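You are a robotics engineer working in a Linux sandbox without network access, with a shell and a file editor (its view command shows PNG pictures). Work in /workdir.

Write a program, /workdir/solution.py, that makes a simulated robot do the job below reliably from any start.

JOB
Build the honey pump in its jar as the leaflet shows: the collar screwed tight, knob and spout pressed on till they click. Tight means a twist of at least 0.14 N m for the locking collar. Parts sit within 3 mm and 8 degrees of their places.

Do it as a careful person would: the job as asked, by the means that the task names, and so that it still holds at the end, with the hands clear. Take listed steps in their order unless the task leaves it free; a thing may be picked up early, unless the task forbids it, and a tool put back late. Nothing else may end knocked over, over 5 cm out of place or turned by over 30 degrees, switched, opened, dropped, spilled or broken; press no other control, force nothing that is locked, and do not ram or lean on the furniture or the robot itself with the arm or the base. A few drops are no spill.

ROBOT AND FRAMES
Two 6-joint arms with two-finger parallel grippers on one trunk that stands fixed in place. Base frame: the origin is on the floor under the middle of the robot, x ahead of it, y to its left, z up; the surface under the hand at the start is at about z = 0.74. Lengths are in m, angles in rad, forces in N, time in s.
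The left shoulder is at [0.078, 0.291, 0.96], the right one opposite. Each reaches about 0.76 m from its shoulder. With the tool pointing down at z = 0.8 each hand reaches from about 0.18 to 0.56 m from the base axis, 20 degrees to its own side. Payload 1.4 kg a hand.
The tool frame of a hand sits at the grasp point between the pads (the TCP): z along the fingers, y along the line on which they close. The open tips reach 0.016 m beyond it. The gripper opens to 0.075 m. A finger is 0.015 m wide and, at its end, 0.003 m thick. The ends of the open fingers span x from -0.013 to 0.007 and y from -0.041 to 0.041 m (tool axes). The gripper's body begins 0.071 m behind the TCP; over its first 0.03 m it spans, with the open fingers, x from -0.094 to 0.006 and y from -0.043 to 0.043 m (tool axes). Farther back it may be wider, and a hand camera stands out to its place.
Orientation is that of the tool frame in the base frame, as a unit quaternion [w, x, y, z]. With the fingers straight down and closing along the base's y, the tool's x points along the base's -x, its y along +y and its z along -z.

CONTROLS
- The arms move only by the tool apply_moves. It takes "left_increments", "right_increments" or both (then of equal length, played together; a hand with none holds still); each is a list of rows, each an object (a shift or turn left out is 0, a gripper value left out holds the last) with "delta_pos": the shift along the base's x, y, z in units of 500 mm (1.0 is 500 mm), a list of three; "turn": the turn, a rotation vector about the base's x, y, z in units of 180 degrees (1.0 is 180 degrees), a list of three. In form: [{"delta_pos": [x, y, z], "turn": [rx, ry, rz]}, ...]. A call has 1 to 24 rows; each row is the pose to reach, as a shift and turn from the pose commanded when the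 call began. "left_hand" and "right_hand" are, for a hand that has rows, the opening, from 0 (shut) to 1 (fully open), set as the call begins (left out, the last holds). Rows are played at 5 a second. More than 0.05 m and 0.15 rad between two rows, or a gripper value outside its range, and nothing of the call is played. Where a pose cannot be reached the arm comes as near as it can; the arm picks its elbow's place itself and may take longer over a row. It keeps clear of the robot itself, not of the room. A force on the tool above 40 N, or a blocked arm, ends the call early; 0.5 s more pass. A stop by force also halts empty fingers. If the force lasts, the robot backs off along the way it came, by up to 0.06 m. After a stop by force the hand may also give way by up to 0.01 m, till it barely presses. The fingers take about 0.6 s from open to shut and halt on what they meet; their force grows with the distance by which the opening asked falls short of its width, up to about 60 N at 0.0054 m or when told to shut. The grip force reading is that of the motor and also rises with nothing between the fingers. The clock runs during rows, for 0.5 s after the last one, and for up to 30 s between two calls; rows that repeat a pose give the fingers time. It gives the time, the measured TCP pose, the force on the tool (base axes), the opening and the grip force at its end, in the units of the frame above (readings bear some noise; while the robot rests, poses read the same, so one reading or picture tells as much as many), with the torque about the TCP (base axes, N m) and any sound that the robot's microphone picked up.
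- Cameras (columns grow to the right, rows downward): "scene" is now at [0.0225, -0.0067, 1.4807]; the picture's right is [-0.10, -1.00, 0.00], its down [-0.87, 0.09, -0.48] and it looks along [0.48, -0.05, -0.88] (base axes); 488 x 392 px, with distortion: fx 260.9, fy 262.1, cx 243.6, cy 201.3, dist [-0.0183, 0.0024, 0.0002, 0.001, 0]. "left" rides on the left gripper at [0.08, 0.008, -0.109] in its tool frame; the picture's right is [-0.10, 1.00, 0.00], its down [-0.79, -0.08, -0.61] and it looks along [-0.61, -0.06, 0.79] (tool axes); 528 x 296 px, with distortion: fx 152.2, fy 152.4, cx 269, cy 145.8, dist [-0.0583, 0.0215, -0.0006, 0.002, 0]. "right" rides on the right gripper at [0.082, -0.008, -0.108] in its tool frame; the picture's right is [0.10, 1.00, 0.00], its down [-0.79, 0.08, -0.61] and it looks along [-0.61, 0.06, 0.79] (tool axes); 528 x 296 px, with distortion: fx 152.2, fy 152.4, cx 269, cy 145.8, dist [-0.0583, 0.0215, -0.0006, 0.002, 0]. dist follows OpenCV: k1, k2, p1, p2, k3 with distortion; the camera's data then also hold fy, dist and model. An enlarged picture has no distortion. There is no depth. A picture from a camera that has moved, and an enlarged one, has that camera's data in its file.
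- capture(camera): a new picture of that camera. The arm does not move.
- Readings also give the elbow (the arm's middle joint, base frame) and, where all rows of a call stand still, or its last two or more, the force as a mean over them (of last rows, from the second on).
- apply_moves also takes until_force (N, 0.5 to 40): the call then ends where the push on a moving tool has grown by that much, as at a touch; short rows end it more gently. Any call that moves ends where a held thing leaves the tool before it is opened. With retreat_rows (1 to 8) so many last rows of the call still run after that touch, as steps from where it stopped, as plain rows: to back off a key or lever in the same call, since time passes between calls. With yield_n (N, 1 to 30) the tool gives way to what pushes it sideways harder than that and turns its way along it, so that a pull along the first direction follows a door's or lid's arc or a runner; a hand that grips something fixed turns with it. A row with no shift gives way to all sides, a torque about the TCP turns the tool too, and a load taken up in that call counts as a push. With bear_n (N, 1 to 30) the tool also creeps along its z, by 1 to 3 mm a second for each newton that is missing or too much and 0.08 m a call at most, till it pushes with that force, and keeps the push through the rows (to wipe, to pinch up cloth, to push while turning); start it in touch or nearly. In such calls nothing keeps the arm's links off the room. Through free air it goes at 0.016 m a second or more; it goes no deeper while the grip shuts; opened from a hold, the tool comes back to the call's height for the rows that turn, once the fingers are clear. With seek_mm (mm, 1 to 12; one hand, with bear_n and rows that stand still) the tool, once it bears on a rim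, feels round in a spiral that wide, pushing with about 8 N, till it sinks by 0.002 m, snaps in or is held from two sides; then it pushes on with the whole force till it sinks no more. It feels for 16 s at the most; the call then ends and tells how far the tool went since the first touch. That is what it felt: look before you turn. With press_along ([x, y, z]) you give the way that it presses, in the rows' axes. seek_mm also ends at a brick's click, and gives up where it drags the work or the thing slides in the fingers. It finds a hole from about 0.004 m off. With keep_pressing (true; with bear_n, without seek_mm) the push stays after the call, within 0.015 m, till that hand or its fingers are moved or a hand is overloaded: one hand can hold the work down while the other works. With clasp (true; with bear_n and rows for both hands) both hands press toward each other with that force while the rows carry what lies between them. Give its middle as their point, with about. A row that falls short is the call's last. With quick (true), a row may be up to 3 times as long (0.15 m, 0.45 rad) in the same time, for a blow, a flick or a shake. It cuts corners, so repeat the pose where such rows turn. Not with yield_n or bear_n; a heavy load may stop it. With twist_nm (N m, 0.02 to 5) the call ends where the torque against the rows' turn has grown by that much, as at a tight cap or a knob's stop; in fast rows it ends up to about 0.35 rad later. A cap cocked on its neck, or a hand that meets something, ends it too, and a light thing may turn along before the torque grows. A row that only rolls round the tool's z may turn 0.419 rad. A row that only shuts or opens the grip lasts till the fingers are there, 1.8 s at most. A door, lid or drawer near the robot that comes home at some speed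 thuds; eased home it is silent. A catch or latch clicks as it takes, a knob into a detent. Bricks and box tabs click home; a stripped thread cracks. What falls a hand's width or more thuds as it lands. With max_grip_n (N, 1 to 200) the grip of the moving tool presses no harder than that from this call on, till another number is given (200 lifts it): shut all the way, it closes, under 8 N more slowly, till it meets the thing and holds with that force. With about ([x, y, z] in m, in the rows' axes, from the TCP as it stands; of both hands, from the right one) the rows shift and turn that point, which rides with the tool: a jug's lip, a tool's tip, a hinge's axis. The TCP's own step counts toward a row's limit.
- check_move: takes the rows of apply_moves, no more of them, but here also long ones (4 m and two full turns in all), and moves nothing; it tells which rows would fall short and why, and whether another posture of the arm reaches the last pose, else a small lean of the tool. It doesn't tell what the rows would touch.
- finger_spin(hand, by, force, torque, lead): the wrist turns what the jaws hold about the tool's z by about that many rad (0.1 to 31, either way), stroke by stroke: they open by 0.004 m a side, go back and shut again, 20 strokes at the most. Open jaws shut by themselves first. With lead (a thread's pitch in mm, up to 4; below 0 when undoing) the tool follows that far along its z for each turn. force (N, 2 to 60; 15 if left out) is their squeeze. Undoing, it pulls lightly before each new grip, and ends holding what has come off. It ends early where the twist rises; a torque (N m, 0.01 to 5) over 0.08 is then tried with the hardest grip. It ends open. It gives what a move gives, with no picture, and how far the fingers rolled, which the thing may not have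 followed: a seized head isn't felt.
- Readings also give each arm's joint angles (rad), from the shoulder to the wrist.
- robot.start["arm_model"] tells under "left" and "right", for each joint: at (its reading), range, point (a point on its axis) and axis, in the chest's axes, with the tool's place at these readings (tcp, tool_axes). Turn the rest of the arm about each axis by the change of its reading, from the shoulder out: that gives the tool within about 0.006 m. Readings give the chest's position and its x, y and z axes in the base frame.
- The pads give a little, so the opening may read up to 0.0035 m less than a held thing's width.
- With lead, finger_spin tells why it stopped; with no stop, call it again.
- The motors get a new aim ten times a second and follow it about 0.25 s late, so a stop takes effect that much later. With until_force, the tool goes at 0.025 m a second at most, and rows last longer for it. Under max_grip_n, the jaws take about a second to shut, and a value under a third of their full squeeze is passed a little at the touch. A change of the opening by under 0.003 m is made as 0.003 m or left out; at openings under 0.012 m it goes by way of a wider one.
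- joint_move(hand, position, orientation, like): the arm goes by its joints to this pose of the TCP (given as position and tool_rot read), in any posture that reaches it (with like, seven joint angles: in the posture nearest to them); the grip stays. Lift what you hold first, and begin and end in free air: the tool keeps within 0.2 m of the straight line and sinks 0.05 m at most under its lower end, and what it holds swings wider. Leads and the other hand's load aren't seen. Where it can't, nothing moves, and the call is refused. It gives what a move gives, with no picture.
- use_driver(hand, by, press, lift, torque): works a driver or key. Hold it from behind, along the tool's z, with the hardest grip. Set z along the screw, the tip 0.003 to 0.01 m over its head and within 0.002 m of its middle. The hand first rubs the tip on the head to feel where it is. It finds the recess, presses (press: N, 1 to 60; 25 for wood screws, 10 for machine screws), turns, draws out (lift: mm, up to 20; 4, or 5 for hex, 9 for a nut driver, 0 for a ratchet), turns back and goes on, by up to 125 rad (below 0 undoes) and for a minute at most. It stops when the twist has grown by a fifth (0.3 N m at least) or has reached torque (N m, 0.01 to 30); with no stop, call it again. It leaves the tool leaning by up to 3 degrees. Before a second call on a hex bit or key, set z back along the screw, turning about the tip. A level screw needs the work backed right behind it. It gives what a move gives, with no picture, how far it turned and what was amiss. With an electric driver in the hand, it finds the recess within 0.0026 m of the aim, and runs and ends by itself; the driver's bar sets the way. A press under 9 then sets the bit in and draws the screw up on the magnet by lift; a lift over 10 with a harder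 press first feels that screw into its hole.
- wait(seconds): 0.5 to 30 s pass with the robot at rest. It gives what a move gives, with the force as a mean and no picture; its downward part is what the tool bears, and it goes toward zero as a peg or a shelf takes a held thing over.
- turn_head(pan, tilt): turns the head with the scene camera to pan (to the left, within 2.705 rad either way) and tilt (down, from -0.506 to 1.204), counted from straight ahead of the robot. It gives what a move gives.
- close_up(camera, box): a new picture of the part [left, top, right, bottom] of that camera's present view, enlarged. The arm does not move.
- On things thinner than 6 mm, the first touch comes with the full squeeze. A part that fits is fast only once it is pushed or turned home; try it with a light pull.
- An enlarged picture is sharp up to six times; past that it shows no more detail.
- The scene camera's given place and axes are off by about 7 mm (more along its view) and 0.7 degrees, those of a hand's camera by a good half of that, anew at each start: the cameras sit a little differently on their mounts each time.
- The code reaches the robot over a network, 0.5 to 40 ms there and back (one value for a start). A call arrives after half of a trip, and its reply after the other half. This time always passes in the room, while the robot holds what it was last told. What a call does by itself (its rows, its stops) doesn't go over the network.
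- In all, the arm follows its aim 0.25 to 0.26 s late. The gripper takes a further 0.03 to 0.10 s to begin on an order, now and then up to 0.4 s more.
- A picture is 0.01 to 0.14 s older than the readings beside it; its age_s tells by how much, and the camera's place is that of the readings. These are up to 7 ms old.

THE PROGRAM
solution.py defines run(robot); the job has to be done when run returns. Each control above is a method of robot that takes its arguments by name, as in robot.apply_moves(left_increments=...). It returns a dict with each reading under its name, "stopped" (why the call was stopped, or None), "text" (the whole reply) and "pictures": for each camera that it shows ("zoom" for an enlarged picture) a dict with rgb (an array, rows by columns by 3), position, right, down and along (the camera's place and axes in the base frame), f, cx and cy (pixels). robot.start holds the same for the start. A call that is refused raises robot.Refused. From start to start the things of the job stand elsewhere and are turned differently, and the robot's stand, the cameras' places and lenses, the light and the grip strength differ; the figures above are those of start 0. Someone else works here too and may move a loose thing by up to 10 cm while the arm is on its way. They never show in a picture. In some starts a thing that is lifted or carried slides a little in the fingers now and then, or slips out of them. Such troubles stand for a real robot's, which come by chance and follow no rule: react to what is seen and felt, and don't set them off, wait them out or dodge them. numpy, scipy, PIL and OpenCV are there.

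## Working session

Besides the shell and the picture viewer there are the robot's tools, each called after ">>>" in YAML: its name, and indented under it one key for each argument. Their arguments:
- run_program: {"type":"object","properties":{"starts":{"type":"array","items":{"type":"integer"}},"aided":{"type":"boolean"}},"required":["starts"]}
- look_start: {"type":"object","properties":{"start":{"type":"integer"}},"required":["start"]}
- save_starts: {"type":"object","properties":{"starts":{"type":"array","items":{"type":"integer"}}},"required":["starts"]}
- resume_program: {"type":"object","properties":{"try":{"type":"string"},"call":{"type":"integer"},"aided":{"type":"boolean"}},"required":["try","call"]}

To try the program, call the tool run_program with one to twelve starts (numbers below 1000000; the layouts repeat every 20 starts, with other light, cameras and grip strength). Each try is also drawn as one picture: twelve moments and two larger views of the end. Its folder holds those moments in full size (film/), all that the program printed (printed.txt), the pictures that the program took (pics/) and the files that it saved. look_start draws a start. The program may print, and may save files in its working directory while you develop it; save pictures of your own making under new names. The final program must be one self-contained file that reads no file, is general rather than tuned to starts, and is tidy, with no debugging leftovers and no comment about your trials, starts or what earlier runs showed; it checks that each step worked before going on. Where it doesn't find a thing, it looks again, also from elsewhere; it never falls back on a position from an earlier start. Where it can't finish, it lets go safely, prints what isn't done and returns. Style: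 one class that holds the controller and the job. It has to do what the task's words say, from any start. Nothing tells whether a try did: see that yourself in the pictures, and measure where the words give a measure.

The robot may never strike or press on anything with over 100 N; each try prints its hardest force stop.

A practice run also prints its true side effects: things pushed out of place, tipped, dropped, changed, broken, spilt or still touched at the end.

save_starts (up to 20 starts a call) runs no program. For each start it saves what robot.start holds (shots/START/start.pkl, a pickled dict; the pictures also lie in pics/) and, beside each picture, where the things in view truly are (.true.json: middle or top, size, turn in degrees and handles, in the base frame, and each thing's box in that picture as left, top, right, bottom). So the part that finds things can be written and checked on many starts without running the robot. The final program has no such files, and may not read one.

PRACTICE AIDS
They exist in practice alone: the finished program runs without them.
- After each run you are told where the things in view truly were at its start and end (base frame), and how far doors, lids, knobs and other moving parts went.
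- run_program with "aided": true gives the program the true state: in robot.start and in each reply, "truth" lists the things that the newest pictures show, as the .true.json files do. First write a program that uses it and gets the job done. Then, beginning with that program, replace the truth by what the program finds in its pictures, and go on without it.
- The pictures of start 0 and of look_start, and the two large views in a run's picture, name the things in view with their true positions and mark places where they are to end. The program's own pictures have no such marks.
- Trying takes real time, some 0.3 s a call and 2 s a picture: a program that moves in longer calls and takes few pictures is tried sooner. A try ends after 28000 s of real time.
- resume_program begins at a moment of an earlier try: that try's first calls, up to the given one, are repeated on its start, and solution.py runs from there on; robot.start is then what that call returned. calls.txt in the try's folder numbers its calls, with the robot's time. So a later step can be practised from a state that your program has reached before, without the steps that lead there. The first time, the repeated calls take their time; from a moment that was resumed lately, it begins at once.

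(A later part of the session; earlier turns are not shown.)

```bash
cd /workdir && ls && wc -l src/*.py && cat dev/dummy.py
```

```text
__pycache__
build.py
dev
kin0.py
lg
mont.py
old
pics
runs
shots
solution.py
src
start0
sv.py
tab.py
   103 src/a_head.py
    93 src/b_shapes.py
    77 src/c_parts.py
   311 src/d_vision.py
   220 src/d_wfind.py
   187 src/e_arm.py
   102 src/f_grips.py
   227 src/g_control.py
   132 src/h_look.py
   105 src/i_survey.py
   182 src/j_plan.py
   178 src/k_handle.py
   202 src/l_job.py
  2119 total
"""kinematic dummy: planning and routing without a simulator"""
import sys; sys.path.insert(0,'/workdir/dev')
from job import *
import job
class Fake:
    Refused=KeyError; n=0; now=0
class Dummy(Job):
    def __init__(s,layout):
        f=Fake(); f.start=pickle.load(open(f'/workdir/shots/{layout}/start.pkl','rb')); s.layout=layout
        super().__init__(f); s.most_troubles=1; s.references=False; s.verbose=0; s.rows=0; s.target=None
        s.real=pickle.load(open(f'/workdir/dev/poses{layout}.pkl','rb')); s.strokes=0
    def find_kit(s):
        T=truth_of(s.layout); o=np.array(T['jar']['centre'])*(1,1,0)+(0,0,.754); s.set_kit(pose(o))
        for a in s.arms:
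            a.mount.pose=a.mount.prior; s.jump(a,a.rest)
        s.scene.chain=(node(inverse(pose(o))@told_camera(s.scene.lens)),)
    def jump(s,arm,q): arm.aim=arm.wanted=arm.angles=q; s.renew(arm)
    def trim(s,*a): pass
    def send(s,arm,aims,**o):
        s.rows+=len(aims); s.robot.n+=1+len(aims)//24; s.robot.now+=len(aims)*.2+.5
        if len(aims): arm.aim=aims[-1]
        arm.angles=arm.wanted
        if arm.name+'_hand' in o: arm.width=max(o[arm.name+'_hand']*FULL_OPENING,s.target or 0)
        s.renew(arm); return True
    def grasp(s,arm,width,*a): s.target=width; HoneyPump.grasp(s,arm,width,*a); s.target=None
    def survey(s,views):
        for p in s.parts:
            if not p.done and not p.chain: p.chain=(node(s.real[p.name]),)
        return []
    def scene_views(s): return []
    def look(s,*a): return [None,None]
    def confirm(s,arm,part,afresh=False): return True
    def measure(s,*a,**k): return []
    def watch(s,part,frame,hands): part.chain=(node(frame),); P('   watch',part.name,[h.name for h in hands]); return True
    def peer(s,part):
        gate=part.seat.gates[0]; mouth=carry(placed(gate.host.chain),gate.point)
        h=s.view_closely(mouth,(0.17,0.2,0.24),lambda sights:-40*sights[:,2,2],squints=steps(-40,40,20)*DEG)
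        P('   peer',[(a.name,(placed(a.chain)[:3,3]-mouth).round(3)) for a in h]); return bool(h)
    def press(s,arm):
        q=arm.wanted; f=links(q); arm.push=33
        while np.abs(yielding(arm,q)).max()>MOST_YIELD: arm.push-=1
        P('   press lever %.0f most push %.0f'%(length((f[6]-f[3])[:2,3])/MM,arm.push),q.round(2)); arm.push=0; s.clicked=True
    def glide(s,*a,**k): return HoneyPump.glide(s,*a,**k)
    def turn_collar(s,arm,stroke,*a):
        HoneyPump.turn_collar(s,arm,stroke,*a); s.strokes+=len(stroke)*5
        if s.strokes>1080: P('   strokes of',len(stroke),arm.name); return np.inf
        return 0.
    def follow_kit(s): pass
    def drag(s,part,limit):
        r=super().drag(part,limit)
        if r: s.real[part.name]=part.guesses[1]
        return r
    def drive(s,arm,route,*a,**k):
        lw=leeway(np.array(route)).min()
        if lw<0: P('   LEEWAY %.2f'%lw,[f.name for f in traceback.extract_stack()[-6:-1]])
        return super().drive(arm,route,*a,**k)
job.save_state=lambda *a: None
if __name__=='__main__':
    for L in map(int,sys.argv[1:]):
        LOG[0]=open(f'/tmp/dummy{L}.txt','w'); t=time.time(); J=Dummy(L)
        try: J.build()
        except Exception: P(traceback.format_exc())
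        import resource; print(L,'real %.0f sim %.0f mem %.0f'%(time.time()-t,J.robot.now,resource.getrusage(0).ru_maxrss/1e3),flush=True)
```

```bash
cd /workdir && cat src/l_job.py
```

```text
    # ---- the job

    def set_seats(self):
        """For each part: the gates that it passes, how deep it may be let go, and the height at which it rests."""
        kit, jar = self.kit, Record(name="jar", chain=())

        def gate(host, point, height, within, looks=4):
            return Record(host=host, point=np.multiply(point, MM), height=height * MM, within=within * MM, looks=looks)

        def seat(height, depths, *gates, clicks=False, shades=None, plainness=0.37, play=((0.8, 0.8, 1), 2.5)):
            return Record(height=height * MM, depths=np.multiply(depths, MM), gates=gates, clicks=clicks, shades=shades,
                          plainness=plainness, play=(np.multiply(play[0], MM), np.multiply(play[1], DEG)))
        barrel, outlet, rod = (kit.body, (*BARREL, 112)), (kit.body, (*OUTLET, 103.7)), (kit.plunger, (0, 0, 85))
        kit.body.seat = seat(4.3, [13], gate(jar, (0, 0, JAR_TOP), 0, 6, 1), gate(jar, (0, 0, 15), 0, 0.6, 1),
                             plainness=0.45, play=((0.6, 0.6, 0.05), (0.05, 0.05, 1)))
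        kit.first_ball.seat = seat(20, [-4, -8], gate(*barrel, -8, 2.5, 1), shades=(3, 13.8))
        kit.second_ball.seat = seat(20, [-4, -8], gate(*outlet, -8, 2, 1), shades=(3, 10.7))
        kit.spring.seat = seat(28, [30, 22, 15], gate(*barrel, 0, 0.6), shades=(10.6, 13.8))
        kit.plunger.seat = seat(83, [35, 25], gate(*barrel, 0, 0.4))
        kit.lid.seat = seat(90.3, [26, 20, 14], gate(kit.body, (0, 7, 165), 0, 3, 1),
                            gate(kit.body, (0, 0, 112), 0, 0.6), plainness=0.57)
        kit.collar.seat = seat(100.2, [14, 10], gate(*rod, 23, 1), gate(*barrel, 0, 0.6))
        kit.ring.seat = seat(120.4, [25, 18, 12], gate(*rod, 0, 0.8))
        kit.knob.seat = seat(158, [11], gate(*rod, 0, 0.6), clicks=True)
        kit.spout.seat = seat(108.4, [17], gate(*outlet, -16, 0.8), clicks=True, plainness=0.3)

    def holding(self, arm):
        """The grip as it now is."""
        return Record(tools=inverse(arm.part.chain[1].pose)[None], widths=np.array([arm.width]))

    def holder(self, part):
        return next((arm for arm in self.arms if arm.part is part), None)

    def set_down(self, arm, spots, costs=0.0, limit=np.inf):
        """Sets the held part down at the best of some spots, if that costs less than a limit."""
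        part = arm.part
        frames = spots[:, None] @ part.symmetries
        costs = self.hold_costs(arm, frames, self.holding(arm), self.standing(part))[..., 0].T + costs
        if costs.min(initial=np.inf) >= limit:
            return False
        tool = frames[np.unravel_index(costs.T.argmin(), costs.T.shape)] @ inverse(part.chain[1].pose)
        self.travel(arm, pose(LIFT * Z) @ tool)
        self.glide(arm, pose(8 * MM * Z) @ tool)
        self.glide(arm, pose(-1 * MM * Z) @ tool, 0.06)
        if arm.tool.pose[2, 3] > tool[2, 3] + 8 * MM:
            raise RuntimeError(f"the {part.name} did not come down on the board")
        self.let_go(arm)
        return True

    def bring(self, part):
        """Gets a part into a hand that can put it on its seat; gives the arm, the part's turn and its depth."""
        for _ in range(7):
            if not self.holder(part):
                self.locate(part)
                plan = self.plan_pick(part)
                if (plan.risk > 7 or plan.cost > 26) and self.drag(part, plan):
                    continue
                self.lift(self.pick(part, plan))
                part.tried.pop()
            arm = self.holder(part)
            self.measure(arm, carry(self.held_pose(arm), part.shape.middle), part.shape.reach + 25 * MM)
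            costs = self.seat_costs(arm, part, self.holding(arm))[..., 0]
            if costs.min() > 20 and self.set_down(arm, *self.detours(part, self.direct_costs(part))[:2], costs.min()):
                continue
            if not np.isfinite(costs.min()):
                break
            depth, turn = np.unravel_index(costs.argmin(), costs.shape)
            return arm, part.symmetries[turn], part.seat.depths[depth]
        raise RuntimeError(f"no grip was found with which the {part.name} goes in")

    def peer(self, part):
        """Looks down a tube for a part: the metal that it shades is as bright as the tube's rim while it is bare."""
        gate, rest = part.seat.gates[0], self.rest_pose(part)
        mouth, (inner, outer) = carry(placed(gate.host.chain), gate.point), part.seat.shades
        for arm in self.view_closely(mouth, (0.17, 0.2, 0.24), lambda sights: -40 * sights[:, 2, 2],
                                     squints=steps(-40, 40, 20) * DEG):
            view = self.look(arm, mouth, 30 * MM)[1]
            shaded = carry(rest, hoop(inner, 0) * MM)
            shaded = shaded[~hidden(placed(view.chain)[:3, 3], shaded, view.things, start=50 * MM)]
            if len(shaded):
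                return colours(view, shaded).mean() < 0.32 * colours(view, mouth + hoop(outer, 0) * MM).mean()
        return False

    def seated(self, part, hands=()):
        """Whether the cameras show a part on its seat; one that is yet to click may stand a little proud."""
        rest = self.rest_pose(part)
        if part.seat.shades:
            part.chain = ()
            return self.peer(part)
        hands = hands or self.view_closely(carry(rest, part.shape.middle).clip((-1, -1, 0.1)), (0.2, 0.25, 0.3),
                                           lambda sights: -np.abs(sights[:, 2, 2] + 0.6))
        if not self.watch(part, rest, hands):
            return False
        proud = 2 * (part.seat.clicks and not self.clicked)
        off = twist(rest, placed(part.chain)) / np.r_[np.array([3, 3, 3 + proud]) * MM, np.array([6, 6, 5]) * DEG]
        return np.abs(off[:5 if part.round else 6]).max() < 1

    def leave(self, arm, helpers=()):
        """Leaves the held part on its seat, pressed if it clicks, and sees that it is there."""
        part = arm.part
        if part.seat.clicks:
            self.press(arm)
        self.let_go(arm)
        if not self.seated(part, [arm, *helpers]):
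            raise RuntimeError(f"the {part.name} is not home")

    def install(self, part):
        """Puts a part on its seat; if it doesn't click by the grip that brought it, it is gripped anew."""
        near = on_pump(placed(part.chain)) if part.chain else part.over_pump
        if self.holder(part) or not near or not self.seated(part):
            arm, turn, depth = self.bring(part)
            self.clicked = False
            self.follow_kit()
            self.leave(arm, self.put(arm, turn, depth))
        if part.seat.clicks and not self.clicked:
            self.leave(self.pick(part, self.plan_pick(part)))
            if not self.clicked:
                raise RuntimeError(f"the {part.name} has not clicked")
        part.done = True

    def turn_collar(self, arm, stroke, force, legs, pace, **options):
        """One stroke in some legs, and the way back with open fingers.

        Gives the twist that was read last, infinite if the robot stopped; a leg that reads tight is the last.
        """
        self.grasp(arm, COLLAR_WIDTH, force)
        arm.push = 4.0
        for leg in legs:
            free = self.drive(arm, leg, pace, **options)
            felt = self.reply[arm.name + "_ft_torque"][2] if free else np.inf
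            if felt > TIGHT:
                break
        arm.push = 0.0
        self.set_fingers(arm, COLLAR_WIDTH + RELEASE)
        reached = length(stroke - arm.angles).argmin()
        self.drive(arm, [*stroke[reached:0:-2], stroke[0]])
        return felt

    def tighten(self, collar):
        """Screws the collar down; once it resists, its twist is measured in a slow turn with a hard grip."""
        arm, grips = self.plan_strokes()
        self.set_fingers(arm, COLLAR_WIDTH + RELEASE)
        home = pose(np.r_[self.rest_pose(collar)[:2, 3], COLLAR_HOME])
        self.travel(arm, home @ grips[0] @ pose(-APPROACH * Z))
        self.look(arm, home[:3, 3], 50 * MM)
        self.close_in(arm, home @ grips[0], grips[0, :3, 2])
        stroke = np.array([motor_angles(arm, home @ grip) for grip in grips])
        for _ in range(350 // len(stroke)):
            if (self.turn_collar(arm, stroke, 28, [stroke[::2]], 0.9, twist_nm=0.2) > 0.5 * TIGHT
                    and TIGHT < self.turn_collar(arm, stroke, 45, stroke[1:11, None], 0.25) < np.inf):
                break
        else:
            raise RuntimeError("the collar does not come tight")
        self.back_off(arm, COLLAR_WIDTH + RELEASE)
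        collar.seat.height = COLLAR_HOME
        if not self.seated(collar):
            raise RuntimeError("the collar is tight, but not down on the lid")

    def stand_down(self):
        """Clears the hands from the work; what they hold is set down on the board."""
        for arm in self.arms:
            arm.push = 0.0
            with contextlib.suppress(*self.troubles):
                close = self.gaps(arm, arm.angles[None], self.standing())[0] < 12 * MM
                if arm.part:
                    if close or on_pump(self.held_pose(arm)):
                        self.lift(arm)
                    self.set_down(arm, self.free_spots(arm.part, arm.part.rests))
                elif close:
                    self.back_off(arm, arm.width + RELEASE)
        for arm in self.arms:
            with contextlib.suppress(*self.troubles):
                self.park(arm)

    def persist(self, step, *arguments):
        """Tries a step till it works; tells whether it did."""
        for _ in range(ATTEMPTS):
            try:
                if self.scene.chain and step != self.find_kit:
                    self.follow_kit()
                step(*arguments)
                return True
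            except self.troubles as trouble:
                print(f"Trouble: {trouble}.")
                self.stand_down()
        return False

    def build(self):
        tasks = [("find the kit", self.find_kit), ("find the parts", self.find_parts)]
        for part in self.parts:
            tasks.append((f"fit the {part.name}", self.install, part))
            if part is self.kit.collar:
                tasks.append(("tighten the collar", self.tighten, part))
        while tasks and self.persist(*tasks[0][1:]):
            tasks.pop(0)
        self.stand_down()
        print("Not done: " + ", ".join(task[0] for task in tasks) if tasks else "The pump is built.")


def run(robot):
    HoneyPump(robot).build()
```

```bash
cd /workdir && cat src/a_head.py src/b_shapes.py src/c_parts.py
```

```text
"""Builds the honey pump in its jar, step by step as the leaflet shows.

All places are held in the kit's frame: its origin is on the board under the middle of the jar,
x points away from the robot and z up. Cameras and parts are placed in it by fitting the outlines
of their models to the edges in the pictures.
"""
import contextlib
import itertools
import re
from types import SimpleNamespace as Record

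import cv2
import numpy as np
from scipy.sparse.csgraph import dijkstra
from scipy.spatial import ConvexHull
from scipy.spatial.transform import Rotation

MM = 0.001
DEG = np.pi / 180
X, Y, Z = np.eye(3)
REACH = np.repeat([1, 0.04], 3)


# ---------------------------------------------------------------- rigid motions
# These take single vectors and poses (4 x 4) as well as stacks of them.

def rot(vectors):
    vectors = np.array(vectors, float)
    return Rotation.from_rotvec(vectors.reshape(-1, 3)).as_matrix().reshape(vectors.shape + (3,))


def rotvec(matrices):
    return Rotation.from_matrix(matrices.reshape(-1, 3, 3)).as_rotvec().reshape(matrices.shape[:-1])


def pose(position=(0, 0, 0), rotation=np.eye(3)):
    frame = np.zeros(np.broadcast_shapes(np.shape(position)[:-1], rotation.shape[:-2]) + (4, 4))
    frame[..., :3, :3], frame[..., :3, 3], frame[..., 3, 3] = rotation, position, 1
    return frame


def spin(axis, angles):
    return pose(rotation=rot(np.multiply.outer(angles, axis)))


def inverse(frame):
    back = frame[..., :3, :3].swapaxes(-1, -2)
    return pose(-(back @ frame[..., :3, 3:])[..., 0], back)


def carry(frame, points):
    points = np.asarray(points, float)
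    shift = frame[..., :3, 3] if points.ndim == 1 else frame[..., None, :3, 3]
    return points @ frame[..., :3, :3].swapaxes(-1, -2) + shift


def twist(first, second):
    """The shift and turn from one pose to another, in the axes of the first."""
    step = inverse(first) @ second
    return np.concatenate([step[..., :3, 3], rotvec(step[..., :3, :3])], -1)


def twisted(frame, step):
    return frame @ pose(step[..., :3], rot(step[..., 3:]))


def between(first, second, share):
    return twisted(first, share * twist(first, second))


def length(vectors):
    return np.linalg.norm(vectors, axis=-1)


def unit(vectors):
    return np.asarray(vectors, float) / (length(vectors)[..., None] + 1e-12)


def angle_between(first, second):
    return np.arccos(np.clip((unit(first) * unit(second)).sum(-1), -1, 1))


def swing(first, second):
    """The shortest rotation that takes one direction to another."""
    axis = np.cross(first, np.add(second, (1e-8, 0.7e-8, 0.4e-8)))
    return rot(unit(1e6 * axis) * angle_between(first, second)[..., None])


def grid(*ranges):
    return np.array(list(itertools.product(*ranges)), float)


def twist_grid(*ranges):
    """All shifts (mm) and turns (degrees) from six ranges."""
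    return grid(*ranges) * np.repeat([MM, DEG], 3)


def steps(low, high, step):
    return np.arange(low, high + step / 2, step)


def thinned(count, most):
    return np.unique(np.linspace(0, count - 1, min(count, most)).astype(int))


# ---------------------------------------------------------------- shapes
# A shape has edges, for finding it in pictures, and convex solids, for what it hides
# and touches. An edge sample is a point, a tangent and the radius that rounds it.
# The makers below take millimetres.

def edge(points, radius=0.0, step=2.0):
    points = np.asarray(points, float)
    run = np.r_[0, np.cumsum(length(np.diff(points, axis=0)))]
    marks = np.linspace(0, run[-1], 2 * max(2, round(run[-1] / step)) + 1)
    places = np.transpose([np.interp(marks, run, column) for column in points.T])
    middles = places[1::2] * MM
    return np.c_[middles, unit(np.diff(places[::2], axis=0)), np.full(len(middles), radius * MM)]


def hoop(radius, height, centre=(0, 0), count=72):
    turn = np.linspace(0, 2 * np.pi, count + 1)
    return np.c_[centre[0] + radius * np.cos(turn), centre[1] + radius * np.sin(turn),
                 np.full(count + 1, height)]


def circle(radius, height, centre=(0, 0), rounding=0.0):
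    return edge(hoop(radius, height, centre), rounding, min(radius / 4, 2.0))


def oblong(half_x, half_y, radius, height):
    signs = (1, 1), (-1, 1), (-1, -1), (1, -1)
    arcs = [hoop(radius, height, np.multiply(sign, (half_x - radius, half_y - radius)), 16)[4 * k:4 * k + 5]
            for k, sign in enumerate(signs)]
    return np.vstack(arcs + [arcs[0][:1]])


def faces(points):
    planes = ConvexHull(np.asarray(points, float) * MM).equations
    return planes[np.unique(planes.round(5) + 0.0, axis=0, return_index=True)[1]]


def bounded(corners, **more):
    middle = (corners.min(0) + corners.max(0)) / 2
    return Record(corners=corners, middle=middle, half=corners.max(0) - middle, reach=length(corners - middle).max(),
                  **more)


def solid(points, *holes):
    return bounded(np.asarray(points, float) * MM, planes=faces(points), holes=[faces(hole) for hole in holes])


def drum(profile, centre=(0, 0)):
    return np.vstack([hoop(radius, height, centre, 16)[1:] for radius, height in profile])


def shape(*pieces, opaque=True):
    edges = [piece for piece in pieces if isinstance(piece, np.ndarray)]
    solids = [piece for piece in pieces if hasattr(piece, "planes")]
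    for piece in pieces:
        if hasattr(piece, "solids"):
            edges.append(piece.edges)
            solids += piece.solids
    return bounded(np.vstack([piece.corners for piece in solids]), edges=np.vstack(edges + [np.zeros((0, 7))]),
                   solids=solids, opaque=opaque)


def cylinder(radius, low, high, centre=(0, 0), bore=0.0, rims=(0, 1)):
    """An upright cylinder or tube; rims tells which of its two ends show as circles."""
    mouths = [circle(bore, (low, high)[end], centre) for end in rims if bore]
    holes = [drum([(bore, low - 1), (bore, high + 1)], centre)] if bore else []
    return shape(edge([(*centre, low), (*centre, high)], radius), *mouths,
                 *[circle(radius, (low, high)[end], centre) for end in rims],
                 solid(drum([(radius, low), (radius, high)], centre), *holes))


def box(xs, ys, zs, step=3.0, holes=(), foot=True):
    corners = grid(xs, ys, zs)
    pairs = [(a, b) for a, b in itertools.combinations(corners, 2)
             if np.sum(a != b) == 1 and (foot or max(a[2], b[2]) > zs[0])]
    return shape(*[edge(pair, 0, step) for pair in pairs], solid(corners, *holes))


def pipe(path, radius):
    path = np.asarray(path, float)
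    rods = [a + drum([(radius, 0), (radius, length(b - a))]) @ swing(Z, b - a).T for a, b in zip(path, path[1:])]
    return shape(edge(path, radius), *map(solid, rods))


def sphere(radius):
    profile = [(radius * np.cos(turn), radius * np.sin(turn)) for turn in np.linspace(-1.4, 1.4, 6)]
    return shape(*[edge(np.roll(hoop(0.01, 0), k, 1), radius, 0.005) for k in range(3)], solid(drum(profile)))


def beads(points, radius):
    """Small balls (middle and radius) that stand for a moving thing when its way is checked."""
    return np.c_[points, np.full(len(points), radius)] * MM


# ---------------------------------------------------------------- the kit

BARREL, OUTLET = (0, 20), (0, -26)
BOARD_X, BOARD_Y, BOARD_THICK, TABLE_HEIGHT = (-170, 110), (-270, 270), 14, 0.74
TEES = (-125, 115), (-125, 205)
JAR_FLOOR, JAR_TOP, LID_THICK = 4, 90, 3.6
COLLAR_WIDTH, COLLAR_HOME = 42.3 * MM, 94 * MM

BOARD = box(BOARD_X, BOARD_Y, (-BOARD_THICK, 0), 6, foot=False)
STANDS = shape(
    cylinder(16.7, 0, 13.8, (-50, 205), 12.4), cylinder(6.7, 0, 13.7, (-50, 125)),
    cylinder(13.8, 0, 16.4, (-80, -216), 8.9), box((-134.5, -123), (-223.8, -208.2), (0, 46.8), foot=False),
    *[cylinder(7.3, 0, 7, tee, rims=(0,)) for tee in TEES],
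    *[box(xs, ys, (0, 16.3), foot=False) for xs in ((-56, -24), (24, 56)) for ys in ((-82, -76), (76, 82))],
    *[solid(grid(xs, ys, (0, 16))) for xs in ((-56, -49), (49, 56)) for ys in ((-76, -51), (51, 76))])
JAR = shape(
    edge(oblong(46, 72.7, 5, JAR_TOP + 0.2), 0, 3), edge(oblong(48, 75, 6, JAR_TOP - 0.3), 0, 3),
    edge([(-48, y, z) for y, z in ((50, 35.2), (50, 68.4), (-50, 68.4), (-50, 35.2), (50, 35.2))], 0, 3),
    *[edge([(x, y, 18), (x, y, 88)], 6, 3) for x, y in grid((-42, 42), (-69, 69))],
    solid(np.vstack([oblong(48, 75, 6, z) for z in (0, JAR_TOP)]), np.vstack([oblong(46, 73, 4, z) for z in (4, 99)])))
TABLE = shape(solid(grid((-235, 450), (-900, 330), (-60, -BOARD_THICK))))
LANDMARKS = "board", "stands", "jar"
# Room that the hands leave alone, for what stands beside and behind the board.
KEEP_OUT = shape(solid(np.vstack([oblong(100, 90, 60, -14), oblong(85, 75, 60, 70), oblong(50, 40, 39, 130)])
                       + (-15, -420, 0)),
                 solid(grid((-200, 150), (-900, -530), (-14, 50))),
                 solid([(x, y, z) for x, z in ((185, -14), (400, -14), (270, 265), (320, 265)) for y in (-170, 215)]))


def body_shape():
    return shape(box((-19, 19), (-41, 41), (0, 7.6)), cylinder(15.8, 7.6, 82, BARREL, 11.9, ()),
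                 cylinder(19.2, 82, 85.6, BARREL, 11.9), cylinder(15.8, 85.6, 112, BARREL, 11.9, (1,)),
                 circle(15.8, 7.6, BARREL), cylinder(12.25, 7.6, 103.7, OUTLET, 9.1))


def lid_shape():
    holes = (16.9, BARREL), (13.35, OUTLET)
    return shape(box((-48, 48), (-75, 75), (0, LID_THICK), 3, [drum([(r, -1), (r, 5)], at) for r, at in holes]),
                 *[circle(r, z, at) for r, at in holes for z in (0, LID_THICK)],
                 box((33.5, 43), (-24.4, 24.4), (LID_THICK, 28)))


def spring_shape():
    turns = np.linspace(0, 9.5, 300)
    wire = np.c_[10.05 * np.cos(2 * np.pi * turns), 10.05 * np.sin(2 * np.pi * turns),
                 np.interp(turns, (1.05, 8.45), (1.1, 54.1))]
    return shape(edge(wire, 0.9, 4), solid(drum([(11, 0), (11, 55)])), opaque=False)


def knob_shape():
    dome = [(11.2 + 7.7 * np.cos(turn), 15.2 + 7.7 * np.sin(turn)) for turn in np.linspace(0, 1.57, 4)]
    return shape(edge([(0, 0, 0), (0, 0, 15.2)], 18.9), circle(18.9, 0), circle(5, 0),
                 circle(11.2, 15.2, rounding=7.7), solid(drum([(18.9, 0)] + dome), drum([(5, -1), (5, 12)])))


def spout_shape():
    bend = [(-11.6 * (1 - np.cos(turn)), 0, 24.1 + 11.6 * np.sin(turn)) for turn in np.linspace(0, np.pi / 2, 4)]
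    path = np.array([(0, 0, 13.4), *bend, (-65.8, 0, 35.7), (-78.5, 0, 18.3)])
    mouth = hoop(5.3, 0) @ swing(Z, path[-1] - path[-2]).T + path[-1]
    return shape(cylinder(8.35, -14.5, 0, rims=()), circle(7.1, -16), cylinder(12.5, 0, 13.4),
                 pipe(path, 5.3), edge(mouth, 0, 1.5))


SHAPES = {
    "body": body_shape(),
    "ball": sphere(8),
    "spring": spring_shape(),
    "plunger": shape(cylinder(11.25, 0, 13), cylinder(4.85, 13, 83.4, rims=(1,)), circle(3.7, 85),
                     solid(drum([(4.85, 83.4), (3.7, 85)]))),
    "lid": lid_shape(),
    "collar": shape(cylinder(21.15, 0, 23, bore=16.5, rims=(0,)), cylinder(21.15, 23, 26, bore=5.6, rims=(1,))),
    "ring": cylinder(11.8, 0, 11, bore=5.5),
    "knob": knob_shape(),
    "spout": spout_shape(),
}
```

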